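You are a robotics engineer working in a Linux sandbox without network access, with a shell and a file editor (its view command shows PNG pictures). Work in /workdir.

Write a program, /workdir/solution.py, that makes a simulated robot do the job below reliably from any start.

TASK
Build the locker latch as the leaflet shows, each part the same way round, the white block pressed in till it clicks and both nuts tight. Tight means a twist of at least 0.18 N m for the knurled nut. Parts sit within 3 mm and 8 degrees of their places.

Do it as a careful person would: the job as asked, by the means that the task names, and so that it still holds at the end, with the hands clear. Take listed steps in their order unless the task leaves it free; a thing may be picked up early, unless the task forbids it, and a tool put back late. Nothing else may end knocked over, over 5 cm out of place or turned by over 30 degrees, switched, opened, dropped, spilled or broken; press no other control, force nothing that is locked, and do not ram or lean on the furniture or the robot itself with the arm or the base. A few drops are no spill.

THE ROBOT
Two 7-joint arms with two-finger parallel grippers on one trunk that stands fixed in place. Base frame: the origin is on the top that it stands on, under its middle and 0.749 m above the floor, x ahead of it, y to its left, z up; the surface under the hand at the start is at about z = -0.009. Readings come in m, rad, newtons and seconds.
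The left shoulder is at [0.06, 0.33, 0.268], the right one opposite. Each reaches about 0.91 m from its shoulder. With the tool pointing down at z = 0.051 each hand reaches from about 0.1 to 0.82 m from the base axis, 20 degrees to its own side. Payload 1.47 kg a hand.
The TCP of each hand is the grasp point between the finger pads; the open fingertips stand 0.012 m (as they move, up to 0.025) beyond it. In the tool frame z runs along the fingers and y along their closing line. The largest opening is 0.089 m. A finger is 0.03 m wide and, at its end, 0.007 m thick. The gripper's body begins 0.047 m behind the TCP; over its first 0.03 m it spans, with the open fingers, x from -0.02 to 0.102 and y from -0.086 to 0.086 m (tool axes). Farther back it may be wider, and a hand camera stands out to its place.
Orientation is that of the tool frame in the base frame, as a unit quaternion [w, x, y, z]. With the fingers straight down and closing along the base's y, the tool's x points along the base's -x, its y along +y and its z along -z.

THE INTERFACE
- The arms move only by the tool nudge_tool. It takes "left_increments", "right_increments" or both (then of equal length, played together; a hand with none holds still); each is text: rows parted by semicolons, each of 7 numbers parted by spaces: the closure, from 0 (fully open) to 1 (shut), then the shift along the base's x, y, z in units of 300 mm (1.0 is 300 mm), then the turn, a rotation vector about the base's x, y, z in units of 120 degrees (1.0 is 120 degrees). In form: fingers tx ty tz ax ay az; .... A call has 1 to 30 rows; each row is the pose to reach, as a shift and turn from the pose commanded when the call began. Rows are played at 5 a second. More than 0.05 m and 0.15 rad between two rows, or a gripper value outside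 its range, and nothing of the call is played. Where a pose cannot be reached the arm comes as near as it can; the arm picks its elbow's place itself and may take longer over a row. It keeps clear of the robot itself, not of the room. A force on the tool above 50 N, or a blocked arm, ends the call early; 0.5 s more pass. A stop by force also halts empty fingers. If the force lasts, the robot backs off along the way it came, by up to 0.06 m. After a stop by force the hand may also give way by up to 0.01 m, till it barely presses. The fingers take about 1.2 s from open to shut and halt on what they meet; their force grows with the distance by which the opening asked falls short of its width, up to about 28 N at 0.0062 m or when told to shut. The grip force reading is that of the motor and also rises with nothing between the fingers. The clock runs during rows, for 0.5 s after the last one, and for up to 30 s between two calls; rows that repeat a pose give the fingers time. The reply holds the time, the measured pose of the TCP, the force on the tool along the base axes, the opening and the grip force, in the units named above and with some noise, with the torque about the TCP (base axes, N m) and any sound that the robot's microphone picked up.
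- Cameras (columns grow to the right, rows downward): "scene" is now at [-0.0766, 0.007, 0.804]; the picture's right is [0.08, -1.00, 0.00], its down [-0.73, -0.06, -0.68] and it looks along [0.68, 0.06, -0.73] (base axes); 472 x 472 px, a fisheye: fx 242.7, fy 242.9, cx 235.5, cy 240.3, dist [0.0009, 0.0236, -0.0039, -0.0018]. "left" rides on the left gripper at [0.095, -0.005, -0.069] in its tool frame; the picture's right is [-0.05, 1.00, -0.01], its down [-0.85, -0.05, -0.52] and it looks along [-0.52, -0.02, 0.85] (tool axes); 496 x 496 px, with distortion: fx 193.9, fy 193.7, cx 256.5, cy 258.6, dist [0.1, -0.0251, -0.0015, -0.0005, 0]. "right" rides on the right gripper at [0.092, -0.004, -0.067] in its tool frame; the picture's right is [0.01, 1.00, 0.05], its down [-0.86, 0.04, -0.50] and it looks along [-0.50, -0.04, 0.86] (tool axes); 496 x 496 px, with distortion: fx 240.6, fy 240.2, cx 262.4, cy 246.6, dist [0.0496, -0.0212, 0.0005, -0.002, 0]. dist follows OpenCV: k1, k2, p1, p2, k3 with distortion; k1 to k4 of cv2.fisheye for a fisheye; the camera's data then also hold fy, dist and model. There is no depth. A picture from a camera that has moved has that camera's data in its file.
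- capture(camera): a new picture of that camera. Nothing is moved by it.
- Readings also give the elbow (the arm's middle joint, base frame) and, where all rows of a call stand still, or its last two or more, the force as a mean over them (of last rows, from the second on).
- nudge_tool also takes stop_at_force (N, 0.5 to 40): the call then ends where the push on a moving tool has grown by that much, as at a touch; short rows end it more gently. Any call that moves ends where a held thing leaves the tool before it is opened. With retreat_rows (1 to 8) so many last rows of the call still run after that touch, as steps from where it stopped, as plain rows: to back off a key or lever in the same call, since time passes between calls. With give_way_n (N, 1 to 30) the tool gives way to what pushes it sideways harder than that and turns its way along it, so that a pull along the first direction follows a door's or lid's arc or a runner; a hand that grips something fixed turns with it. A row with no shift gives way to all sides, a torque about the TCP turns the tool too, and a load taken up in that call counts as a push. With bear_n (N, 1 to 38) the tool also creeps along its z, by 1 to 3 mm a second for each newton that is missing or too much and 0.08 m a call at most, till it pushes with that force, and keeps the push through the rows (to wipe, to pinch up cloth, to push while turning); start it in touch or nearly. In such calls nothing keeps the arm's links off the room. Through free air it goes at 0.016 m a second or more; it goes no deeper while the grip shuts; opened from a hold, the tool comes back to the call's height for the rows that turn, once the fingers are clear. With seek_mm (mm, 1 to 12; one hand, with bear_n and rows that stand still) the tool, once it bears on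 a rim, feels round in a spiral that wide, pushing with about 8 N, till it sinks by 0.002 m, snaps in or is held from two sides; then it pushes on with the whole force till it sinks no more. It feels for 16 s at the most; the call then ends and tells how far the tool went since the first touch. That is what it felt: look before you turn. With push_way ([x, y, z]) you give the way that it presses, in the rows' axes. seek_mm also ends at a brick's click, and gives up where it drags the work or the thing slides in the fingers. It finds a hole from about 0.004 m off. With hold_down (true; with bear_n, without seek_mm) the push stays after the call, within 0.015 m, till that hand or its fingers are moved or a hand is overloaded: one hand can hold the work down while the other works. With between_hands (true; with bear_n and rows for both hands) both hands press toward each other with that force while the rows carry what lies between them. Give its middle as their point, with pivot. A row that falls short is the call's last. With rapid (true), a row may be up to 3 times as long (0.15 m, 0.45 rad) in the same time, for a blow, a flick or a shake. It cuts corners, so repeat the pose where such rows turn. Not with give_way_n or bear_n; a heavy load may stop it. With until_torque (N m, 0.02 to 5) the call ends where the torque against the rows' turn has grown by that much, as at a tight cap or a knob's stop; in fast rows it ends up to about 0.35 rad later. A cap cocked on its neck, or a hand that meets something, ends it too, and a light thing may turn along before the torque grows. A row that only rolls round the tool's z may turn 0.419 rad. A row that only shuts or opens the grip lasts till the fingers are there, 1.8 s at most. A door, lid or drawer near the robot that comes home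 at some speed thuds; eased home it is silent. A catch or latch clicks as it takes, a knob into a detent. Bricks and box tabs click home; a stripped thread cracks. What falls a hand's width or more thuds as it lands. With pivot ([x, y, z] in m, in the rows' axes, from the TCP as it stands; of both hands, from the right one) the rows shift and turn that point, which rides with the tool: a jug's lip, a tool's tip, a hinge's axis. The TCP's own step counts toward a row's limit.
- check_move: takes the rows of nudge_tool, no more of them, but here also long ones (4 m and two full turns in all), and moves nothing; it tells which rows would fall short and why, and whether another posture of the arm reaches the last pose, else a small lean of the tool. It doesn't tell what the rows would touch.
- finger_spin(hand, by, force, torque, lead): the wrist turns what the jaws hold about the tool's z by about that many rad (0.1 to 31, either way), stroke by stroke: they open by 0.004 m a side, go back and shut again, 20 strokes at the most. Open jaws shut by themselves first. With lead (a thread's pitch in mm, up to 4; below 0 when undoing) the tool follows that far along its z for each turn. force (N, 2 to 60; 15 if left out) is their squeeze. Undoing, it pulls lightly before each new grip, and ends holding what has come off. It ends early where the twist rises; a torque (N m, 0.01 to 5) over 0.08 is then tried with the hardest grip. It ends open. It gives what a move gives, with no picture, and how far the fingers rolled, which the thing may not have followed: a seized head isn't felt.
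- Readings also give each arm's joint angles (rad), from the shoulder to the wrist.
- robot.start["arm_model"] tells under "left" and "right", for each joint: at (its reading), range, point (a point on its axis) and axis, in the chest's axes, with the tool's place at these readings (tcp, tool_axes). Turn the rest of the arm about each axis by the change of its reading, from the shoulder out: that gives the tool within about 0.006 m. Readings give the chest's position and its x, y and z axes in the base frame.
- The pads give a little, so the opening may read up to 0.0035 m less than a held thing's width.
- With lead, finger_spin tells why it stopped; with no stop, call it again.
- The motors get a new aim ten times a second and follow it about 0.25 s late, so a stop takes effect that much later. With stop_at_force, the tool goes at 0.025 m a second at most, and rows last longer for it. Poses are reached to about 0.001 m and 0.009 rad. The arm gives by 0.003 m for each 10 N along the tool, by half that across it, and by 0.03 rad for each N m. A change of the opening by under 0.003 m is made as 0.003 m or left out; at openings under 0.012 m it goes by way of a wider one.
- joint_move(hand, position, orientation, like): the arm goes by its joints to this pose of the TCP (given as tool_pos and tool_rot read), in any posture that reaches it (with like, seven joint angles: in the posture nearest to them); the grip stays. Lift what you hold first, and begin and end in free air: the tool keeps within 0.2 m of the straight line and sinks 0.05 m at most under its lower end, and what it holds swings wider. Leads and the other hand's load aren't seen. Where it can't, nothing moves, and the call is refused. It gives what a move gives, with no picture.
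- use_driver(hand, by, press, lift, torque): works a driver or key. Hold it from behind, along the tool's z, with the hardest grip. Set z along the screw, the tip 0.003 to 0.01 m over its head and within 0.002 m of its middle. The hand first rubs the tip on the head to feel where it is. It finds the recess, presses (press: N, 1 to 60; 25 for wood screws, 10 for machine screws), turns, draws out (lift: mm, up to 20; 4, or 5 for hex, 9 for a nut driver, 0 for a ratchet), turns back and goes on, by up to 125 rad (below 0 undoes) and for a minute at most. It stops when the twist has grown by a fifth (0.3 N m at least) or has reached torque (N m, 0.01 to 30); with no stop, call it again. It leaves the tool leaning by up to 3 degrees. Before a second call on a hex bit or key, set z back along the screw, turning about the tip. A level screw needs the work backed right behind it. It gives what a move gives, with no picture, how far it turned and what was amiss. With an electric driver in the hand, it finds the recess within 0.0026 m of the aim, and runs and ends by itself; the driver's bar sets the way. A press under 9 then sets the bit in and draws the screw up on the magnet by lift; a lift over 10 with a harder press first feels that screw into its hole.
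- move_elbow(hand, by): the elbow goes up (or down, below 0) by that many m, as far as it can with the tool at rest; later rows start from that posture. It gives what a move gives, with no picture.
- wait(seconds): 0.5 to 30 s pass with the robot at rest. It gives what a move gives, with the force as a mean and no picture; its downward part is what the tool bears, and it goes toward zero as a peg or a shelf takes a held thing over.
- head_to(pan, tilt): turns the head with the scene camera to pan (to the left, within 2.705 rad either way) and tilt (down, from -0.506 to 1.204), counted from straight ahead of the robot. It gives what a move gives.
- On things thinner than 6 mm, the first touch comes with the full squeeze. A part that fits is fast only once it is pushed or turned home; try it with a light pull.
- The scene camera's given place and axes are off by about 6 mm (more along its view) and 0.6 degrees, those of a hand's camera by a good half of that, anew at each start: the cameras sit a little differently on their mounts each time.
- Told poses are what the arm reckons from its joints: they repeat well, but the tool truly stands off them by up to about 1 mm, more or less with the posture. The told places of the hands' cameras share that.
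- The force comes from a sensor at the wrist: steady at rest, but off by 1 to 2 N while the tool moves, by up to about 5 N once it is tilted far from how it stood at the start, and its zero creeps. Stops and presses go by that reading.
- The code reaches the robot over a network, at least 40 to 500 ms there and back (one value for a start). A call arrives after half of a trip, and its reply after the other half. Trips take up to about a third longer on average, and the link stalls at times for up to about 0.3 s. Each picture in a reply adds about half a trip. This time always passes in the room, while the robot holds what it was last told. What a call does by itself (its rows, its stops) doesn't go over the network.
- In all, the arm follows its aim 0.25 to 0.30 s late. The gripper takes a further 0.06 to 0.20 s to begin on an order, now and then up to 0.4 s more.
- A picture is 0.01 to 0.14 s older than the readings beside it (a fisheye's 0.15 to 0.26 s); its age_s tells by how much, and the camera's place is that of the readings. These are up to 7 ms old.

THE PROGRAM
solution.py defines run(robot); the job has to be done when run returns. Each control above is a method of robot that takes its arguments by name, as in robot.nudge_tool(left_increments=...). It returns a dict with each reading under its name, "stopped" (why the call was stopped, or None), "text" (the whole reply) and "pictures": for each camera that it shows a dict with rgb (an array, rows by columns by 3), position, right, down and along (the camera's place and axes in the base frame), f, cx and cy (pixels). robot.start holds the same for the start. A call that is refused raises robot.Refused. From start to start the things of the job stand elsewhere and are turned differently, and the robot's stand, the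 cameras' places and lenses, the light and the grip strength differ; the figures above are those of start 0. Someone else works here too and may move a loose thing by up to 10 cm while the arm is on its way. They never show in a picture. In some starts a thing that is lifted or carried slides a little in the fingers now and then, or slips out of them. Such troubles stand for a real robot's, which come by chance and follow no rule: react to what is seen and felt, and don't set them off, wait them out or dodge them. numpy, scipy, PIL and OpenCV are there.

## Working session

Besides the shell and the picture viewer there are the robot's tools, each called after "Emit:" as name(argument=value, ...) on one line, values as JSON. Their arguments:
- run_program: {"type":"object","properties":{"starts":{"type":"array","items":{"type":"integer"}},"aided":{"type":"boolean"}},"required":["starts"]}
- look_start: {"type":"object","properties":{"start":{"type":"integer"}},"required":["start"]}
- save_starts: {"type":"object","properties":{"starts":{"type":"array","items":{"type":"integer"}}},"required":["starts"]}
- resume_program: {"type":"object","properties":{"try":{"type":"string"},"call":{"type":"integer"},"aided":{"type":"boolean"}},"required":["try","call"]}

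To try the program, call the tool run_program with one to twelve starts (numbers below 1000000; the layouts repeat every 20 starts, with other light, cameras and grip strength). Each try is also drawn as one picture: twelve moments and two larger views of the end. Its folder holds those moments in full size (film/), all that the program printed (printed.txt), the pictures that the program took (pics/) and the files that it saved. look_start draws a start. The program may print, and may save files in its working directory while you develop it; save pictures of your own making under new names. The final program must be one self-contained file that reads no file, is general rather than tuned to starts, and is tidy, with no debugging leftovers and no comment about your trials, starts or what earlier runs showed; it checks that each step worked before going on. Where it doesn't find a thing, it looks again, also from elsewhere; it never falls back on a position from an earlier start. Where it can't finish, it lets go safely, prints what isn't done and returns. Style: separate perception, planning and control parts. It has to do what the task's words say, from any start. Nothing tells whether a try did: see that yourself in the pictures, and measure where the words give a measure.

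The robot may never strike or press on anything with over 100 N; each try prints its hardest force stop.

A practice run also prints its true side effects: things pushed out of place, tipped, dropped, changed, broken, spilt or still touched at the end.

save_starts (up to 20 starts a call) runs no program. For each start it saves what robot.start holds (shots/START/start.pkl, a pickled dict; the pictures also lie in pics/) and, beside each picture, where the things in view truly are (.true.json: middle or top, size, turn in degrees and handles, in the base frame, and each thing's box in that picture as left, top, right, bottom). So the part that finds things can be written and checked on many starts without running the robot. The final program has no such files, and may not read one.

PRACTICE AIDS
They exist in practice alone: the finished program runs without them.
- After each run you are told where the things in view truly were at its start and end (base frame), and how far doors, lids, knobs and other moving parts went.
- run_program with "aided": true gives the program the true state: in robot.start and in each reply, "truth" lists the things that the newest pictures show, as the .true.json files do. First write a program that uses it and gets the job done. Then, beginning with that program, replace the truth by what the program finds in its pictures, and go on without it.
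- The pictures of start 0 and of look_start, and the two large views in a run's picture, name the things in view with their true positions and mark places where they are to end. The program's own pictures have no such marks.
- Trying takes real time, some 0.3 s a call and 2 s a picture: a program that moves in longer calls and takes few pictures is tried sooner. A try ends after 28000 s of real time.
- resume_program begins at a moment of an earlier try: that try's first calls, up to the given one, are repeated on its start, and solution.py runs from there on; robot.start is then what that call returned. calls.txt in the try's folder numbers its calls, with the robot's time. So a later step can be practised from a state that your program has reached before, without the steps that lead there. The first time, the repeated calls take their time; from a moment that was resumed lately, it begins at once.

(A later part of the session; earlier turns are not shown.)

```bash
cd /workdir && wc -l src/* && cat src/a_head.py src/b_solids.py src/c_kit.py
```

```text
   134 src/a_head.py
   175 src/b_solids.py
   249 src/c_kit.py
   231 src/d_camera.py
    91 src/e1_search.py
   183 src/e2_colour.py
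   237 src/f_scene.py
   228 src/g_arm.py
   209 src/h_grips.py
   221 src/i_control.py
   145 src/j_look.py
   155 src/k_skills.py
   106 src/l_job.py
  2364 total
"""Builds the locker latch from its kit.

The file has four parts: the shapes of the kit, perception (cameras, fitting
shapes to pictures, finding things), planning (arm kinematics, free space,
grips) and control (arm moves, handling skills, the job itself).
"""
import itertools
from dataclasses import dataclass, replace
from functools import cached_property, lru_cache

import cv2
import numpy as np
from scipy import ndimage
from scipy.spatial import ConvexHull
from scipy.spatial.distance import cdist
from scipy.spatial.transform import Rotation

MM = 0.001
DEG = np.pi / 180
UP = np.array([0.0, 0.0, 1.0])
HANDS = ("left", "right")


# =============================================================================
# Geometry
# =============================================================================

def norm(v):
    return float(np.linalg.norm(v))


def unit(v):
    v = np.asarray(v, float)
    return v / np.maximum(np.linalg.norm(v, axis=-1, keepdims=True), 1e-12)


def wrap(angle):
    return (angle + np.pi) % (2 * np.pi) - np.pi


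def turn(vector):
    """The rotation matrix of a rotation vector."""
    return cv2.Rodrigues(np.array(vector, float))[0]


def turn_z(angle):
    return turn([0, 0, angle])


def turn_vector(rot):
    return Rotation.from_matrix(rot).as_rotvec()


def turn_onto(a, b):
    """The least rotation that takes direction a to direction b."""
    axis, cos = np.cross(a, b), np.dot(a, b)
    if norm(axis) < 1e-9:
        side = unit(np.cross(a, np.eye(3)[np.argmin(np.abs(a))]))
        return np.eye(3) if cos > 0 else turn(side * np.pi)
    return turn(unit(axis) * np.arctan2(norm(axis), cos))


def angle_between(a, b):
    return float(np.arccos(np.clip(np.dot(unit(a), unit(b)), -1, 1)))


def flat(angle):
    """The level unit vector at this bearing."""
    return np.array([np.cos(angle), np.sin(angle), 0.0])


def bearing(v):
    return float(np.arctan2(v[1], v[0]))


class Pose:
    """A rigid placement: pose(points) maps local points to the outer frame."""

    def __init__(self, rot=None, pos=None):
        self.rot = np.eye(3) if rot is None else np.array(rot, float)
        self.pos = np.zeros(3) if pos is None else np.array(pos, float)

    def __call__(self, points):
        return np.asarray(points, float) @ self.rot.T + self.pos

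    def __matmul__(self, other):
        return Pose(self.rot @ other.rot, self(other.pos))

    def inv(self):
        return Pose(self.rot.T, -self.rot.T @ self.pos)

    def local(self, points):
        return (np.asarray(points, float) - self.pos) @ self.rot

    def shifted(self, by):
        return Pose(self.rot, self.pos + by)

    def raised(self, by):
        return self.shifted(UP * by)

    def stepped(self, step):
        """Shifted by step[:3] and turned about its own origin by step[3:6]."""
        return Pose(turn(step[3:6]) @ self.rot, self.pos + step[:3])

    def step_to(self, other):
        return np.r_[other.pos - self.pos, turn_vector(other.rot @ self.rot.T)]

    @property
    def yaw(self):
        return bearing(self.rot[:, 0])


def level_pose(position, yaw):
    return Pose(turn_z(yaw), position)


def tool_axes(heading, tilt=0.0):
    """A tool pointing down with its camera toward `heading`; a tilt raises the camera."""
    return turn_z(heading) @ turn([0, -tilt, 0]) @ np.diag([1.0, -1.0, -1.0])


def heading_of(tool):
    return bearing(tool.rot[:, 1]) + np.pi / 2


def cheapest(options):
    """Options that begin with their cost, sorted by it."""
    return sorted(options, key=lambda option: option[0])


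def grid(half_x, half_y, step):
    """Level points round zero, as an array of rows (y) by columns (x)."""
    xs, ys = (np.arange(-round(h / step), round(h / step) + 1) * step for h in (half_x, half_y))
    return np.concatenate(np.meshgrid(xs, ys, [0.0]), axis=-1)


# =============================================================================
# Shapes
# =============================================================================

class Solid:
    """A convex piece of one material, given by its corners in millimetres."""

    def __init__(self, material, corners):
        self.material = material
        self.corners = np.array(corners, float) * MM
        self.hull = ConvexHull(self.corners)
        equations = self.hull.equations
        first = (equations[:, :3] @ equations[:, :3].T > 1 - 1e-9).argmax(axis=1)
        self.planes = equations[np.unique(first)]
        self.face_of = first

    def edges(self):
        """Yields each edge as its two ends and the normals on its two sides."""
        hull = self.hull
        for i, neighbours in enumerate(hull.neighbors):
            for k, j in enumerate(neighbours):
                if j > i and self.face_of[i] != self.face_of[j]:
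                    a, b = self.corners[np.delete(hull.simplices[i], k)]
                    yield a, b, hull.equations[i, :3], hull.equations[j, :3]

    def depth(self, points):
        """How far points lie inside; below zero outside."""
        return -(points @ self.planes[:, :3].T + self.planes[:, 3]).max(axis=1)


def spans(*ranges):
    """Ranges as pairs; a single number stands for plus and minus it."""
    return np.array([(-r, r) if np.isscalar(r) else r for r in ranges], float)


def box(material, x, y, z):
    return Solid(material, list(itertools.product(*spans(x, y, z))))


def tiers(material, *layers):
    """The hull of rectangles given as (x range, y range, z)."""
    return Solid(material, [(a, b, z) for x, y, z in layers
                            for a, b in itertools.product(*spans(x, y))])


def prism(material, outline, z):
    return Solid(material, [(x, y, h) for x, y in outline for h in z])


def lathe(material, profile, at=(0, 0, 0), axis=2, sides=20):
    """A turned piece from (radius, place along the axis) pairs."""
    angles = np.arange(sides) * 2 * np.pi / sides
    swell = 3 / (1 + 2 * np.cos(np.pi / sides))
    corners = [(r * swell * np.cos(a), r * swell * np.sin(a), h)
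               for r, h in profile for a in angles]
    return Solid(material, np.roll(corners, axis - 2, axis=1) + at)


def rod(material, radius, span, at=(0, 0, 0), axis=2):
    return lathe(material, [(radius, h) for h in span], at, axis)


class Shape:
    """A union of solids, with sample points along its edges."""

    def __init__(self, solids, spacing=1.2 * MM):
        self.solids, self.spacing = solids, spacing
        self.materials = np.array([s.material for s in solids])
        self.corners = np.vstack([s.corners for s in solids])
        self.planes = np.vstack([s.planes for s in solids]).astype(np.float32)
        self.first_plane = np.cumsum([0] + [len(s.planes) for s in solids[:-1]])
        low, high = self.corners.min(axis=0), self.corners.max(axis=0)
        self.middle, self.size = (low + high) / 2, high - low
        self.radius = np.linalg.norm(self.corners - self.middle, axis=1).max()
        samples = np.vstack([self._edge_samples(i) for i in range(len(solids))])
        self.points, self.tangents, self.side_a, self.side_b = np.split(samples[:, :12], 4, axis=1)
        self.lengths, self.owner = samples[:, 12], samples[:, 13].astype(int)
        self.sharp = (self.side_a * self.side_b).sum(axis=1) < np.cos(25 * DEG)
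        touching = np.array([s.depth(self.points) > -0.15 * MM for s in solids])
        unlike = self.materials[:, None] != self.materials[self.owner]
        self.border = (touching & unlike).any(axis=0)

    def _edge_samples(self, index):
        solid, rows = self.solids[index], []
        for a, b, side_a, side_b in solid.edges():
            count = max(1, round(norm(b - a) / self.spacing))
            shared = np.r_[unit(b - a), side_a, side_b, norm(b - a) / count, index]
            places = a + np.outer((np.arange(count) + 0.5) / count, b - a)
            rows.append(np.c_[places, np.tile(shared, (count, 1))])
        rows = np.vstack(rows)
        for other in self.solids:
            if other is not solid:
                slack = -0.01 * MM if other.material == solid.material else 0.01 * MM
                rows = rows[other.depth(rows[:, :3]) < slack]
        return rows

    def scaled(self, scale):
        return Shape([Solid(s.material, s.corners * scale / MM) for s in self.solids], self.spacing)

    def cast(self, origins, rays, shrink=0.0):
        """For each ray, how far along it the shape begins (or inf) and with which solid."""
        normals = self.planes[:, :3].T
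        rate = rays.astype(np.float32) @ normals
        rate[rate == 0] = 1e-12
        reach = -(origins @ normals + self.planes[:, 3] + shrink).astype(np.float32) / rate
        entering = rate < 0
        enter = np.maximum.reduceat(np.where(entering, reach, -np.inf), self.first_plane, axis=1)
        leave = np.minimum.reduceat(np.where(entering, np.inf, reach), self.first_plane, axis=1)
        enter[(enter > leave) | (leave < 0)] = np.inf
        return enter.min(axis=1), enter.argmin(axis=1)

    def visible_edges(self, eye):
        """The edge samples that show from this point, and which of them are mere creases."""
        rays = self.points - eye
        front_a = (rays * self.side_a).sum(axis=1) < 0
        front_b = (rays * self.side_b).sum(axis=1) < 0
        shown = np.flatnonzero((front_a != front_b) | (front_a & self.sharp))
        shown = shown[self.cast(eye, rays[shown], 0.02 * MM)[0] > 1]
        return shown, (front_a & front_b & ~self.border)[shown]

    def distances(self, points, limit):
        """How far points lie outside, at least; no more than the limit."""
        result = np.full(len(points), float(limit))
        near = (np.abs(points - self.middle) < self.size / 2 + limit).all(axis=1)
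        if near.any():
            beyond = self.planes[:, :3] @ points[near].T.astype(np.float32) + self.planes[:, 3:]
            nearest = np.maximum.reduceat(beyond, self.first_plane).min(axis=0)
            result[near] = np.minimum(nearest, limit)
        return result


@dataclass(eq=False)
class Body:
    """A shape at a place. The hands keep the margin away from it."""
    shape: Shape
    pose: Pose
    margin: float = 0.0

    @property
    def middle(self):
        return self.pose(self.shape.middle)

    @property
    def corners(self):
        return self.pose(self.shape.corners)

    def hulls(self):
        """For each solid, points that span it."""
        return [self.pose(np.vstack([solid.corners, self.shape.points[self.shape.owner == i]]))
                for i, solid in enumerate(self.shape.solids)]

    def distances(self, points, limit):
        return self.shape.distances(self.pose.local(points), limit + self.margin) - self.margin

    def gap(self, other, limit):
        """The room between two bodies beyond their margins; no more than the limit."""
        reach = limit + self.margin + other.margin
        for a, b in ((self, other), (other, self)):
            outside = np.abs(a.pose.local(b.middle) - a.shape.middle) - a.shape.size / 2
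            if norm(np.maximum(outside, 0)) > b.shape.radius + reach:
                return limit
        return min(a.shape.distances((a.pose.inv() @ b.pose)(b.shape.points), reach).min()
                   for a, b in ((self, other), (other, self))) - reach + limit

    def hides(self, eye, points):
        """Which points it covers when seen from the eye."""
        start = self.pose.local(eye)
        rays = self.pose.local(points) - start
        aside = np.linalg.norm(np.cross(unit(rays), self.shape.middle - start), axis=1)
        hidden = aside < self.shape.radius + MM
        if hidden.any():
            hidden[hidden] = self.shape.cast(start, rays[hidden], -0.7 * MM)[0] < 1
        return hidden


# =============================================================================
# The kit, in millimetres at its nominal size; its true size is measured later
# =============================================================================

USUAL_SCALE = 0.96
FLOOR = 4
SKIN = 0.05
ROUND = 24
PIVOTS = ((-2, 0), (-36, -28))
STUDS = ((-76, 46), (76, -46))


def frame(material, x, y, half_x, half_y, wall, z):
    """Four walls round a rectangle."""
    wide, deep = half_x + wall, half_y + wall
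    return [solid for s in (1, -1) for solid in (
        box(material, (x - wide, x + wide), (y + s * half_y, y + s * deep), z),
        box(material, (x + s * half_x, x + s * wide), (y - deep, y + deep), z))]


def pin(material, place, radius, top):
    return lathe(material, [(radius, FLOOR), (radius, top - 1.5), (radius - 0.9, top)], (*place, 0))


def block(material, half_x, half_y, top):
    """A box with a lead-in round its foot."""
    return tiers(material, (half_x - 1.2, half_y - 1.2, 0), (half_x, half_y, 2), (half_x, half_y, top))


def bore(material, radius, top):
    return rod(material, radius, (-SKIN, top + SKIN))


CASE = Shape([
    *frame("black", -40, 24, 14.65, 8.65, 2.4, (FLOOR, 9)),
    *frame("black", 16, 40, 23.65, 12.65, 2.4, (FLOOR, 7.6)),
    *frame("black", 66, 40, 11.65, 7.15, 2.4, (FLOOR, 9)),
    *frame("black", 60, 2, 18.65, 10.65, 2.4, (FLOOR, 9)),
    *frame("black", 22, -38, 6.65, 16.65, 2.4, (FLOOR, 9)),
    *frame("steel", 0, 0, 87.3, 57.3, 2.6, (FLOOR, 10)),
    *[pin("steel", place, 2.95, 26.5) for place in PIVOTS],
    *[pin("steel", place, 2.8, 41.3) for place in STUDS],
    pin("steel", (24, 0), 2.75, 17.6), pin("black", (-59, -28), 3.5, 17.6)], 2 * MM)
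JIG = frame("wood", 0, 0, 91.2, 61.2, 7.4, (0, 8.3))
CASE_IN_JIG = Shape(CASE.solids + JIG, 2 * MM)
USUAL_CASE = CASE_IN_JIG.scaled(USUAL_SCALE)
BOARD = Shape([box("plain", 390, (-115, 185), (-12, 0))], 6 * MM)
FITTINGS = Shape([*JIG, *[box("wood", (x - 4, x + 4), (30, 130), (0, 8)) for x in (185, 285)],
                  *[rod("wood", 2.5, (0, 8), (x, -63, 0)) for x in (204, 256)]], 2 * MM)
SHEET = Shape([tiers("plain", (210, (0, 3), 5), (210, (149, 152), 263))], 6 * MM)
EASEL = Shape([tiers("plain", (210, (-3, 193), 0), (210, (149, 160), 266))], 6 * MM)
BASKET = Shape([box("any", 87, 146, (65, 65 + SKIN)), tiers("plain", (77, 136, 0), (87, 146, 65))], 6 * MM)
FULL_BASKET = Shape([tiers("plain", (77, 136, 0), (88, 147, 66), (50, 100, 115))], 6 * MM)
TABLE = Shape([box("plain", 1500, 1500, (-50, 0))], 1.0)
WALL = Shape([box("plain", 1500, (190, 900), (0, 1500))], 1.0)


@dataclass(eq=False)
class Pinch:
    """Two opposite faces that the pads may close on.

    In its frame they lie at plus and minus half the width along y, and `half`
    gives their extent along x and z. The pads have to cover a `least` share of them.
    """
    frame: Pose
    width: float
    half: np.ndarray
    cost: float
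    least: float

    def scaled(self, scale):
        frame = Pose(self.frame.rot, self.frame.pos * scale)
        return Pinch(frame, self.width * scale, self.half * scale, self.cost, self.least)


def pinch(axis, x, y, z, cost=0.0, yaw=0.0, least=0.15):
    """A pinch on the two faces of a box that lie across this axis."""
    ranges = spans(x, y, z) * MM
    order = np.roll([0, 1, 2], 1 - "xyz".index(axis))
    half = np.ptp(ranges, axis=1)[order] / 2
    frame = Pose(turn_z(yaw * DEG)) @ Pose(np.eye(3)[:, order], ranges.mean(axis=1))
    return Pinch(frame, 2 * half[1], half[::2], cost, least)


@dataclass(eq=False)
class Kind:
    """A kind of part. When it is built in, its axes are those of the case.

    seats: where its origin goes, in the case's frame.
    entry: how far above its seat it first meets its pocket or pin.
    turns: how many turns about z leave it the same.
    rests: which of its directions may point up when it lies loose.
    fastening: "snap" or "thread" if it stands `proud` of its seat till it is pressed or turned home.
    """
    name: str
    shape: Shape
    seats: np.ndarray
    entry: float
    turns: int
    rests: np.ndarray
    pinches: list
    fastening: str
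    proud: float

    def scaled(self, scale):
        return replace(self, shape=self.shape.scaled(scale), seats=self.seats * scale, entry=self.entry * scale,
                       pinches=[p.scaled(scale) for p in self.pinches], proud=self.proud * scale)

    @cached_property
    def symmetries(self):
        """The rotations that leave it the same; a plain tube may also be turned over."""
        tube = self.turns == ROUND and len(self.shape.solids) == 2
        pivot = Pose(pos=self.shape.middle * UP)
        return [pivot @ Pose(turn_z(2 * np.pi * k / self.turns) @ turn([over * np.pi, 0, 0])) @ pivot.inv()
                for over in range(1 + tube) for k in range(self.turns)]

    def twins(self, pose):
        """The poses that look the same as this one."""
        return [pose @ symmetry for symmetry in self.symmetries]

    def nearest_twin(self, pose, like):
        return max(self.twins(pose), key=lambda twin: (twin.rot * like.rot).sum())

    def turn_between(self, pose, other):
        return norm(self.nearest_twin(pose, other).step_to(other)[3:])

    def unrolled(self, pose):
        """The same pose, but a round part is rolled so that its y axis is level."""
        up = pose.rot[2]
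        tipped = self.turns == ROUND and abs(up[2]) < 0.999
        return pose @ Pose(turn_z(bearing(up))) if tipped else pose

    def resting(self, up, yaw, place):
        """Its pose with this direction up, its middle over the place and its foot on it."""
        rot = turn_z(yaw) @ turn_onto(up, UP)
        offset = rot @ self.shape.middle
        offset[2] = (self.shape.corners @ rot[2]).min()
        return Pose(rot, place - offset)


def kind(name, solids, seats, entry, turns, rests, pinches, fastening=None, proud=0):
    return Kind(name, Shape(solids), np.array(seats) * MM, entry * MM, turns,
                unit([UP, *rests]), pinches, fastening, proud * MM)


X, Y, Z = np.eye(3)
KIT = [
    kind("door sensor",
         [block("black", 14, 8, 16), box("red", (-8.8, -2.1), (-10.9, -7), (8.3, 13.5)),
          prism("white", [(-8.1, 1), (-2.8, 1), (-5.4, -7.7)], (10, 16 + SKIN))],
         [(-40, 24, FLOOR)], 5, 1, [-Z, -Y, X, -X, (0, 1, 0.3)],
         [pinch("x", 14, 8, (2, 16)), pinch("z", 13, 7, (0, 16)),
          pinch("y", (0, 14), 8, (2, 16), 1.0)]),
    kind("relay circuit",
         [box("blue", (-11.9, 8), 7.9, (2.7, 18.8)), box("green", 23, 12, (0, 2.7)),
          box("white", (14, 21), 7, (2.7, 9.3))],
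         [(16, 40, FLOOR)], 4, 1, [-Z, (0, 1, -0.25), (0, -1, -0.25)],
         [pinch("y", (-11, 7), 7.9, (4, 18.5)), pinch("x", (-11.9, 8), 7, (4, 18.5), 0.2),
          pinch("x", 23, 12, (0, 2.7), 1.5)]),
    kind("terminal block",
         [block("white", 11, 6.5, 19),
          *[box("slot", (x - 1.64, x + 1.64), 2.6, (15, 19 + SKIN)) for x in (-6.9, -2.3, 2.3, 6.9)]],
         [(66, 40, FLOOR)], 5, 2, [Y, X, -Z],
         [pinch("y", 11, 6.5, (2, 19)), pinch("x", 11, 6.5, (2, 19), 0.2)], "snap", 1.8),
    kind("door ejector",
         [block("orange", 6, 16, 15.9),
          lathe("chrome", [(3.4, -16), (3.4, -24.1), (1.8, -26.1)], (0, 0, 10.4), 1)],
         [(22, -38, FLOOR)], 5, 1, [X, -X, -Z, -Y],
         [pinch("x", 6, 16, (2, 15.9)), pinch("z", 5, 15, (0, 15.9)),
          pinch("y", 1, (-26.1, 16), (9.4, 11.4), 1.0, least=0.4)]),
    kind("solenoid",
         [tiers("yellow", (15, 9.6, 7.3), (15, 9.6, 18.2), (13.5, 8.1, 19.7)),
          block("steel", 18, 9.9, 7.3), box("steel", (15.1, 18), 9.9, (2, 20)),
          box("steel", (-18, -15.1), 9.9, (2, 20)), rod("chrome", 3.15, (-27, -18), (0, 0, 11.1), 0)],
         [(60, 2, FLOOR)], 5, 1, [Y, -Y, -Z, -X],
         [pinch("y", 18, 9.9, (2, 19)), pinch("z", 18, 9, (0, 20))]),
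    kind("brass bush",
         [rod("brass", 9, (0, 3)), lathe("brass", [(6, 3), (6, 17.4), (5, 19)]), bore("hole", 3.26, 19)],
         [(*place, FLOOR) for place in PIVOTS], 22.6, ROUND, [(1, 0, -0.21), -Z],
         [pinch("y", 1, 6, (4, 17.4)), pinch("y", 1, 9, (0, 3), 2.0)]),
    kind("latch pawl",
         [rod("blue", 11.5, (0, 12)), bore("plain", 6.36, 12),
          box("blue", (6, 31.9), (4.1, 8.9), (0, 12)), box("blue", (6, 31.9), (-8.9, -4.1), (0, 12)),
          prism("blue", [(-9.3, -5), (-13.8, -20.3), (-7, -21.2), (-1.8, -10)], (0, 12))],
         [(*PIVOTS[0], FLOOR + 3)], 16, 1, [-Z, (-0.08, -1, 0)],
         [pinch("y", (9, 31.9), 8.9, (0, 12)), pinch("z", (-11, 25), 8.9, (0, 12)),
          pinch("x", (-11.5, 32.7), (-8, -3), (0, 12), 2.0, yaw=-6.2)]),
    kind("latch claw",
         [rod("red", 13.5, (0, 12)), bore("plain", 6.36, 12),
          prism("red", [(-32.7, 5.05), (-27.9, 11.9), (-3, 11.9), (-9, 5.05)], (0, 12)),
          prism("red", [(-28.75, -5.05), (-23.9, -11.9), (-3, -11.9), (-9, -5.05)], (0, 12)),
          prism("red", [(10, 7.75), (21.9, 2.9), (21.9, -2.9), (10, -7.75)], (0, 12))],
         [(*PIVOTS[1], FLOOR + 3)], 16, 1, [-Z, (0.06, -1, 0), (0.07, 1, 0)],
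         [pinch("y", (-23.9, -8), 11.9, (0, 12)), pinch("y", 1, 13.5, (0, 12), 1.5),
          pinch("z", (-24, 13), 11.9, (0, 12)), pinch("x", (-32.7, 21.9), (0, 5), (0, 12), 2.0)]),
    kind("spacer",
         [rod("black", 7, (0, 23)), bore("hole", 4.2, 23)],
         [(*place, FLOOR) for place in STUDS], 37.6, ROUND, [X],
         [pinch("y", 1, 7, (0, 23))]),
    kind("latch cover",
         [box("glass", 90, 60, (0, 4.2)), box("black", 22, 7, (4.2, 22)),
          *[rod(material, radius, (3, 4.2 + k * SKIN), (*place, 0)) for place in STUDS
            for material, radius, k in (("slot", 8, 1), ("plain", 4.9, 2))]],
         [(0, 0, FLOOR + 23)], 14.6, 2, [],
         [pinch("y", 22, 7, (5, 22)), pinch("x", 22, 7, (5, 22), 1.0)]),
    kind("knurled nut",
         [rod("steel", 12.9, (0, 15)), bore("hole", 3.2, 15)],
         [(*place, FLOOR + 27.2) for place in STUDS], 10.4, ROUND, [X],
         [pinch("y", 1, 12.9, (0, 15))], "thread", 10),
]


def finger_reach(opening):
    """How far the fingertips stand beyond the TCP; the fingers swing on links."""
    return -0.0303 + np.sqrt(0.055 ** 2 - (opening / 2 - 0.0092) ** 2)


@lru_cache(maxsize=None)
def gripper_shape(opening_mm):
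    half, tip = opening_mm / 2, finger_reach(opening_mm * MM) / MM
    knuckle = 64 + 0.27 * opening_mm
    camera = tiers("plain", ((84, 110), 20, -62), ((50, 116), 22, -95), ((30, 70), 22, -150))
    wrist = box("plain", 48, 48, (-320, -175))
    solids = [camera, wrist, box("plain", (-55, -20), 22, (-125, -77)),
              tiers("plain", (21, 46, -46), (27, 54, -60), (38, 54, -110), (40, 45, -175))]
    for s in (1, -1):
        thin, thick = (s * half, s * (half + 7)), (s * half, s * (half + 13))
        solids += [
            tiers("plain", (13.3, thin, tip), (15, thin, tip - 1.7), (15, thin, tip - 14)),
            box("plain", 15, thick, (tip - 48, tip - 14)),
            tiers("plain", (17, (s * half, s * (half + 17)), tip - 38),
                  (17, (s * half * 0.6, s * (half + 34)), tip - 52),
                  (17, (s * 12, s * knuckle), -62), (12, (s * 12, s * knuckle), -85))]
    return Shape(solids, 2.5 * MM)


def gripper(tool, opening):
    return Body(gripper_shape(int(np.ceil(min(opening, 0.089) / MM))), tool)


BALL = unit([corner for corner in itertools.product((-1, 0, 1), repeat=3) if any(corner)])
MAST = Shape([rod("plain", 51, (-15, 55)),
              tiers("plain", ((-45, 42), 34, 55), ((-90, 61), 27, 80), ((-90, 61), 27, 108)),
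              tiers("plain", ((-45, 6), 20, 108), ((-90, -30), 20, 700))], 8 * MM)
ARM_FOOT = Shape([box("plain", 78, 78, (-15, 2)), rod("plain", 66, (0, 330))], 8 * MM)
ROBOT_STAND = [Body(MAST, Pose(), 5 * MM),
               *[Body(ARM_FOOT, Pose(pos=(0.06, side * 0.33, 0)), 3 * MM) for side in (1, -1)]]
```

```bash
cd /workdir && cat src/i_control.py src/k_skills.py src/l_job.py
```

```text
# =============================================================================
# Control: the arms
# =============================================================================

WIDEST = 0.089
GIVE = 0.2 * MM  # how far the arm yields to one newton


class Setback(Exception):
    """A step didn't go as planned."""


class Slip(Setback):
    """The load has left the fingers."""


class Rig:
    """The robot with its latest readings. One arm works at a time; the other one is parked."""

    def __init__(self, robot, scene):
        self.robot, self.scene, self.state = robot, scene, dict(robot.start)
        chest = Pose(np.array(self.state["chest axes"]).T, self.state["chest position"])
        self.arms = [Arm(self, hand, Linkage(self.state["arm_model"][hand], chest)) for hand in HANDS]
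        self.mounts = {camera: np.zeros(6) for camera in (*HANDS, "scene")}
        self.arm, self.clicks = self.arms[0], 0
        _ST["mounts"] = self.mounts  # DEV

    def use(self, hand):
        """Makes this the working arm."""
        if hand != self.arm.hand:
            self.arm.park()
            self.arm = self.arms[HANDS.index(hand)]
        return self.arm

    def in_turn(self):
        """Both arms, the working one first."""
        return sorted(self.arms, key=lambda arm: arm is not self.arm)

    def call(self, control, **arguments):
        try:
            reply = getattr(self.robot, control)(**arguments)
        except self.robot.Refused as refusal:
            note("refused", control, refusal)  # DEV
            raise Setback(f"{control} was refused: {refusal}") from refusal
        self.state.update(reply)
        self.clicks += any(sound in str(reply.get("heard")) for sound in ("click", "snap"))
        trace(control, arguments, reply)  # DEV
        return reply

    def look(self, camera):
        """A new view, with the robot's own arms marked as hidden."""
        picture = self.call("capture", camera=camera)["pictures"][camera]
        keep(camera, picture, self.state)  # DEV
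        hulls = [hull[hull[:, 2] < 0.4] for body in ROBOT_STAND for hull in body.hulls()]
        for arm in self.arms:
            own = gripper(arm.tool, arm.opening).hulls()
            hulls += own[2:] if arm.hand == camera else own
            hulls += [point + 0.085 * BALL for point in arm.linkage.limbs(arm.joints)
                      if norm(point - picture["position"]) > 0.25]
        return self.scene.read(View(camera, picture, self.mounts[camera], hulls))


class Arm:
    """One arm with its gripper and camera."""

    def __init__(self, rig, hand, linkage):
        self.rig, self.hand, self.linkage = rig, hand, linkage
        self.side = np.sign(linkage.shoulder[1])
        self.closure, self.load, self.lag, self.tare = 0.0, None, np.zeros(6), np.zeros(3)
        self.rest = self.rest_at(0.26, 0)

    @property
    def tool(self):
        w, x, y, z = self.rig.state[f"{self.hand}_tool_rot"]
        return Pose(Rotation.from_quat([x, y, z, w]).as_matrix(), self.rig.state[f"{self.hand}_tool_pos"])

    @property
    def joints(self):
        return np.array(self.rig.state[f"{self.hand}_joint angles"])

    @property
    def opening(self):
        return self.rig.state[f"{self.hand}_opening"]

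    @property
    def force(self):
        """The force on the tool beyond what it last read in free air."""
        return np.array(self.rig.state[f"{self.hand}_force"]) - self.tare

    @property
    def aim(self):
        """The commanded pose, which the tool misses by a little."""
        return self.tool.stepped(self.lag)

    @property
    def space(self):
        scene = self.rig.scene
        parked = [Body(gripper_shape(89), arm.rest, 0.02) for arm in self.rig.arms if arm is not self]
        opening = max(self.opening, (1 - self.closure) * WIDEST)
        return Space(self.linkage, scene.obstacles() + parked, opening, self.load, scene.free_height)

    @property
    def carried(self):
        """Where the load is now."""
        return self.tool @ self.load.pose

    def look(self):
        return self.rig.look(self.hand)

    def rows(self, poses):
        aim, rows, last = self.aim, [], np.zeros(3)
        for pose in poses:
            shift, spin = np.split(aim.step_to(pose), 2)
            last = min((spin + 2 * np.pi * k * unit(spin) for k in (0, -1, 1)), key=lambda v: norm(v - last))
            rows.append(" ".join(f"{v:.6f}" for v in (self.closure, *shift / 0.3, *last / (120 * DEG))))
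        return {f"{self.hand}_increments": ";".join(rows)}

    def nudge(self, poses, **options):
        """Plays row poses; tells why they were stopped, if they were."""
        stopped = self.rig.call("nudge_tool", **self.rows(poses), **options)["stopped"]
        miss = self.tool.step_to(poses[-1])
        usual = not stopped and norm(miss[:3]) < 1.5 * MM and norm(miss[3:]) < 0.015
        self.lag = miss * (0.7 if usual else 0)
        if stopped and "left the tool" in stopped:
            raise Slip("it slipped out of the fingers")
        return stopped

    def can_reach(self, poses):
        """Asks the robot whether it can pass these poses from where it is."""
        chosen = poses[::-(len(poses) // MOST_ROWS + 1)][::-1]
        return "fall short" not in self.rig.call("check_move", **self.rows(chosen))["text"]

    def play(self, poses):
        """Moves through free air along row poses and comes to rest."""
        poses = poses + poses[-1:]
        for chunk in np.array_split(np.arange(len(poses)), (len(poses) - 1) // int(np.pi / ROW_TURN) + 1):
            rows = [poses[i] for i in chunk]
            stopped = self.nudge(rows)
            miss = self.tool.step_to(rows[-1])
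            if stopped or norm(miss[:3]) > 0.015 or norm(miss[3:]) > 0.06:
                note("   miss", miss * 1000, self.joints)  # DEV
                raise Setback(f"the {self.hand} arm fell short: {stopped}")
        self.tare = self.tare + self.force

    def glide(self, goal, step=0.02):
        self.play(track(self.tool, goal, step=step))

    def feel(self, goal, force, step=1.5 * MM):
        """Moves slowly toward a pose till it meets this force; tells whether it did."""
        step = max(step, norm(goal.pos - self.tool.pos) / (MOST_ROWS - 3))
        stopped = self.nudge(track(self.tool, goal, step=step) + [goal], stop_at_force=force)
        return bool(stopped) or norm(self.force) > force

    def bear(self, force, steps, until=lambda: False):
        """Goes down in small steps till it pushes with this force, yielding to forces from the side."""
        for _ in range(steps):
            if self.force[2] > force or until():
                break
            step = self.force * [1, 1, 0] * GIVE / 2 - UP * np.clip((force - self.force[2]) * GIVE, 0.7 * MM, 1.2 * MM)
            if self.nudge([self.aim.shifted(step)] * 2):
                break
            note("   bear", self.tool.pos * 1000, self.force)  # DEV

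    def ease(self):
        """Backs off till it barely presses."""
        for _ in range(3):
            if norm(self.force) > 3:
                self.nudge([self.aim.shifted(self.force * [0.3, 0.3, 1] * GIVE)] * 2)

    def set_opening(self, width):
        self.closure = float(np.clip(1 - width / WIDEST, 0, 1))
        self.nudge([self.aim] * 2)

    def travel(self, goal, then=()):
        """Goes to a pose in free air, in a posture from which the poses `then` can be passed."""
        least, posture = self.linkage.best_posture(goal, then)
        if posture is None:
            raise Setback(f"the {self.hand} arm doesn't reach there")
        most = least + (3.0 if self.load else 0.6)
        for poses, reached in self.space.routes(self.tool, self.joints, goal):
            if self.linkage.effort(reached, then) < most and self.can_reach(poses):
                self.play(poses)
                note("   drift", self.joints - reached) if np.abs(self.joints - reached).max() > 0.3 else None  # DEV
                if self.linkage.effort(self.joints, then) < most + 0.4:
                    return
                break
        note("swing", self.hand, bool(self.load), self.joints, posture)  # DEV
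        for height in (0.18, 0.32, 0.42):
            if detour := self.space.detour(self.tool, self.joints, goal, posture, height):
                there, between, onward = detour
                self.play(there)
                if self.swing(onward[0], between):
                    self.play(onward)
                    return
        raise Setback(f"the {self.hand} arm has no clear way there")

    def swing(self, goal, posture):
        """Goes by the joints to a pose in this posture; tells whether it could."""
        x, y, z, w = Rotation.from_matrix(goal.rot).as_quat().tolist()
        try:
            self.rig.call("joint_move", hand=self.hand, position=goal.pos.tolist(),
                          orientation=[w, x, y, z], like=posture.tolist())
        except Setback:
            return False
        self.lag = np.zeros(6)
        return norm(self.tool.step_to(goal)) < 0.03

    def rest_at(self, reach, angle):
        place = self.linkage.shoulder + reach * flat(self.side * angle * DEG) + 0.06 * UP
        return Pose(tool_axes(self.side * (angle - 90) * DEG), place)

    def choose_rest(self):
        """Moves the parking place outward, off the bench, if the wall leaves room for that."""
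        poses = self.rest_at(0.36, 65), self.rest_at(0.26, 0), self.rest_at(0.26, -15)
        self.rest = max(poses, key=lambda pose: round(self.space.room(pose, 0.04), 3))

    def park(self):
        if norm(self.tool.pos - self.rest.pos) > 0.02:
            self.travel(self.rest)


# =============================================================================
# Control: handling parts
# =============================================================================

# How far a part may be off along and about the tool's axes: just after closing, and after a carry.
GRIPPED = np.array([1.5 * MM, 0.7 * MM, 0.3 * MM, 0.01, 0.02, 0.02])
SLID = np.array([0.5 * MM, 0.5 * MM, 3 * MM, 0.01, 0.1, 0.02])
NUDGED = np.array([MM, MM, 0.1 * MM, 0, 0, 0.03])
TOUCH, PUSH, HARDEST = 5, 9, 39
SEATED = 1.6 * MM


class Fitter:
    """Takes, places, presses and tightens parts with the working arm."""

    def __init__(self, rig):
        self.rig, self.scene = rig, rig.scene
        self.width = WIDEST

    @property
    def arm(self):
        return self.rig.arm

    def tool_for(self, place, height=0.0):
        """The tool pose that holds the load this high over a place."""
        return place.raised(height) @ self.arm.load.pose.inv()

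    def sight_load(self, spread):
        """Measures how the load sits in the fingers; gives the view."""
        arm, view = self.arm, self.arm.look()
        pose = fit_pose([view], arm.load.shape, arm.carried, spread, (6, 4, 2.5, 1.5), axes=arm.tool.rot)
        note("   load", arm.load.pose.step_to(arm.tool.inv() @ pose) * 1000, *edge_support([view], arm.load.shape, pose), arm.opening * 1000); mark(self.scene, "load", arm.load, pose, 1)  # DEV
        arm.load = Body(arm.load.shape, arm.tool.inv() @ pose)
        return view

    def grip(self, part, hold, width, way=()):
        """Sets the fingers on a part and closes them."""
        arm, kind, self.width = self.arm, part.kind, width
        tool = part.pose @ hold
        arm.set_opening(width + PICK_PLAY)
        arm.travel(backed_off(tool), [tool, *way])
        tag("hover")  # DEV
        view, believed, part.pose = arm.look(), part.pose, None
        score, part.pose = self.scene.refit([view], kind, believed, NUDGED, 3 * MM)
        note("   hover", score, believed.step_to(part.pose) * 1000); mark(self.scene, "hover", kind, part.pose, 1, score)  # DEV
        if score < LIKELY - 0.1:
            raise Setback("it isn't where it was")
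        tool = part.pose @ hold
        if not arm.feel(backed_off(tool, 4 * MM), TOUCH, 3 * MM):
            arm.feel(tool, TOUCH)
        note("   at grip", tool.step_to(arm.tool) * 1000, arm.force)  # DEV
        if norm(arm.tool.pos - tool.pos) > 3 * MM:
            raise Setback("the fingers met something")
        arm.set_opening(0)
        note("   closed", arm.opening * 1000, self.width * 1000, arm.force)  # DEV
        if not -4 * MM < arm.opening - width < 2 * MM:
            raise Setback("the fingers didn't close on it as they should")
        arm.load = Body(kind.shape, hold.inv().shifted(arm.tool.local(tool.pos) * [1, 0, 1]))

    def take(self, part, transfer):
        """Picks a part up."""
        arm, part.pose = self.rig.use(transfer.hand), transfer.pick
        self.grip(part, transfer.hold, transfer.width, transfer.way)
        part.pose = None
        tag("gripped")  # DEV
        self.sight_load(GRIPPED)
        if arm.feel(backed_off(arm.tool), 2 * PUSH, 5 * MM):
            raise Setback("it doesn't come free")

    def let_go(self):
        """Opens the fingers a little, draws them back and opens them wide."""
        arm = self.arm
        arm.ease()
        if arm.closure == 1:
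            arm.set_opening(max(self.width, arm.opening) + RELEASE_PLAY)
        arm.load = None
        hover = backed_off(arm.tool)
        clear = hover.raised(np.clip(arm.space.dip(hover), 0, 2 * HOVER))
        arm.play(track(arm.tool, hover, step=8 * MM) + track(hover, clear, step=0.02))
        if replace(arm.space, opening=WIDEST).room(arm.tool) > 0:
            arm.set_opening(WIDEST)

    def set_down(self, part, place):
        """Puts the load on open ground."""
        arm = self.arm
        arm.travel(self.tool_for(place, HOVER), [self.tool_for(place)])
        if not arm.feel(self.tool_for(place, 6 * MM), TOUCH, 4 * MM):
            arm.feel(self.tool_for(place, -6 * MM), TOUCH - 1, MM)
        note("   set down", place.step_to(arm.carried) * 1000, arm.force)  # DEV
        part.pose = arm.carried
        self.let_go()

    def insert(self, kind, place):
        """Lowers the load into its pocket or onto its pin."""
        arm, seat = self.arm, self.scene.case.pose.inv() @ place
        arm.travel(self.tool_for(place, kind.entry + 12 * MM), [self.tool_for(place)])
        for attempt in range(3):
            tag("above")  # DEV
            view = self.sight_load(SLID)
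            place = (self.scene.sight_case(view, Body(arm.load.shape, arm.carried)) or self.scene.case.pose) @ seat
            if self.lower_into(kind, place):
                return
            tag("blocked"); arm.look()  # DEV
            arm.ease()
            arm.glide(self.tool_for(place, kind.entry + 10 * MM), 5 * MM)
        raise Setback("it doesn't go in")

    def lower_into(self, kind, place):
        """Goes straight down to a seat; tells whether the load got there."""
        arm = self.arm

        def home():
            return arm.carried.pos[2] - place.pos[2] < kind.proud + SEATED

        for height, step in ((kind.entry + 2 * MM, 2 * MM), (kind.entry - 3 * MM, MM), (2 * MM, 2 * MM), (-2 * MM, MM)):
            if height < arm.carried.pos[2] - place.pos[2] - MM:
                touched = arm.feel(self.tool_for(place, height), TOUCH, step)
                note("   lower", height * 1000, place.step_to(arm.carried) * 1000, arm.force, touched)  # DEV
                if touched and not home():
                    level = arm.tool.pos[2]
                    arm.bear(PUSH, 8, lambda: home() or arm.tool.pos[2] < level - 3.5 * MM)
                    touched = home() or arm.force[2] > PUSH
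                if touched:
                    break
        return home()

    def press_home(self, part, hold):
        """Presses a part down with the shut fingertips till it clicks."""
        arm, clicks = self.arm, self.rig.clicks
        tool = Pose((part.pose @ hold).rot, part.pose(part.kind.shape.size * UP) + UP * finger_reach(0))
        arm.set_opening(0)
        arm.travel(tool.raised(0.01), [tool])
        arm.feel(tool.raised(-4 * MM), TOUCH)
        note("   touch", tool.step_to(arm.tool) * 1000, arm.force)  # DEV
        arm.bear(HARDEST, 20, lambda: self.rig.clicks > clicks)
        note("   pressed", tool.step_to(arm.tool) * 1000, arm.force)  # DEV
        part.fastened = self.rig.clicks > clicks
        arm.ease()
        arm.glide(tool.raised(HOVER), 8 * MM)
        arm.set_opening(WIDEST)

    def tighten(self, part, place):
        """Screws the held nut down and tight."""
        arm = self.arm
        arm.ease()
        for _ in range(5):
            reply = self.rig.call("finger_spin", hand=arm.hand, by=25.0, force=15.0, torque=0.25, lead=1.0)
            note("   spun", place.step_to(arm.carried) * 1000, arm.force, arm.opening, arm.joints)  # DEV
            tag("spun"); arm.look()  # DEV
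            if reply["stopped"]:
                break
        arm.lag, arm.closure = np.zeros(6), 1 - arm.opening / WIDEST
        part.fastened = True


# =============================================================================
# Control: the job
# =============================================================================

MOST_ATTEMPTS = 6


class Job:
    """Builds the parts in, one by one in the leaflet's order."""

    def __init__(self, robot):
        self.scene = Scene()
        self.rig = Rig(robot, self.scene)
        self.lookout, self.fitter = Lookout(self.rig), Fitter(self.rig)
        self.last_seen, self.tried = None, []

    def plan(self, part, seat):
        """The transfer that brings a part into its seat, or else to open ground, and which it is."""
        arms = self.rig.arms
        planner = Planner(self.scene, part, {arm.hand: arm.space for arm in arms},
                          {arm.hand: arm.tool for arm in arms}, self.rig.arm.hand, self.tried)
        direct = planner.to_seat(seat)
        transfer = direct or planner.to_free_spot()
        if not transfer:
            raise Setback("no grip fits")
        note("transfer", part.kind.name, "seat" if direct else "free", transfer.hand, transfer.cost, transfer.width * 1000, transfer.hold.pos * 1000, (transfer.pick @ transfer.hold).rot[2], (transfer.place @ transfer.hold).rot[2])  # DEV
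        self.tried.append(transfer)
        return transfer, bool(direct)

    def find(self, kind):
        """A loose part of this kind that has just been seen from close by, or None."""
        for misses in range(4):
            for part in self.scene.loose(kind):
                if part.pose:
                    self.last_seen = part.body.middle
                    self.lookout.inspect(part)
                    if part.pose:
                        return part
            self.lookout.search(self.last_seen, misses)
        return None

    def move(self, part, seat):
        """Moves a part once, into its seat if that can be done."""
        transfer, direct = self.plan(part, seat)
        self.fitter.take(part, transfer)
        if not direct:
            self.fitter.set_down(part, transfer.place)
            return
        clicks = self.rig.clicks
        self.fitter.insert(part.kind, transfer.place)
        part.fastened = self.rig.clicks > clicks
        if part.kind.fastening == "thread":
            self.fitter.tighten(part, transfer.place)
        part.pose = transfer.place
        self.fitter.let_go()

    def recover(self, part, slipped):
        """After a setback, puts back what the hand still holds and gets the hand clear."""
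        arm = self.rig.arm
        if arm.load and not part.pose:
            self.last_seen = np.r_[arm.carried.pos[:2], self.scene.board.pose.pos[2]]
            if not slipped:
                self.fitter.set_down(part, self.tried[-1].pick)
                return
        self.fitter.let_go()

    def build_in(self, kind, seat):
        place, part, self.tried = self.scene.seat_pose(kind, seat), None, []
        for _ in range(MOST_ATTEMPTS):
            there = part and part.pose and norm(part.pose.pos - place.pos) < 0.025 and self.lookout.finds_seated(part, seat)
            part = part if there else self.find(kind)
            if not part:
                raise Setback(f"no {kind.name} is to be found")
            try:
                if not there:
                    self.move(part, seat)
                    continue
                if kind.fastening == "snap" and not part.fastened:
                    part.pose = kind.nearest_twin(part.pose, self.tried[-1].place)
                    self.rig.use(self.tried[-1].hand)
                    self.fitter.press_home(part, self.tried[-1].hold)
                if part.fastened or not kind.fastening:
                    part.pose, part.seat = place, seat
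                    return
            except Setback as setback:
                note("SETBACK", kind.name, setback)  # DEV
                self.recover(part, isinstance(setback, Slip))
        raise Setback(f"the {kind.name} couldn't be built in")

    def build(self):
        self.lookout.survey()
        for kind in self.scene.kinds:
            for seat in range(len(kind.seats)):
                self.build_in(kind, seat)


def run(robot):
    job = Job(robot)
    try:
        job.build()
    except Setback as setback:
        print(f"Stopped: {setback}.")
    except Exception: note(_tb.format_exc()); print("CRASH")  # DEV
    job.rig.arm.park()
```

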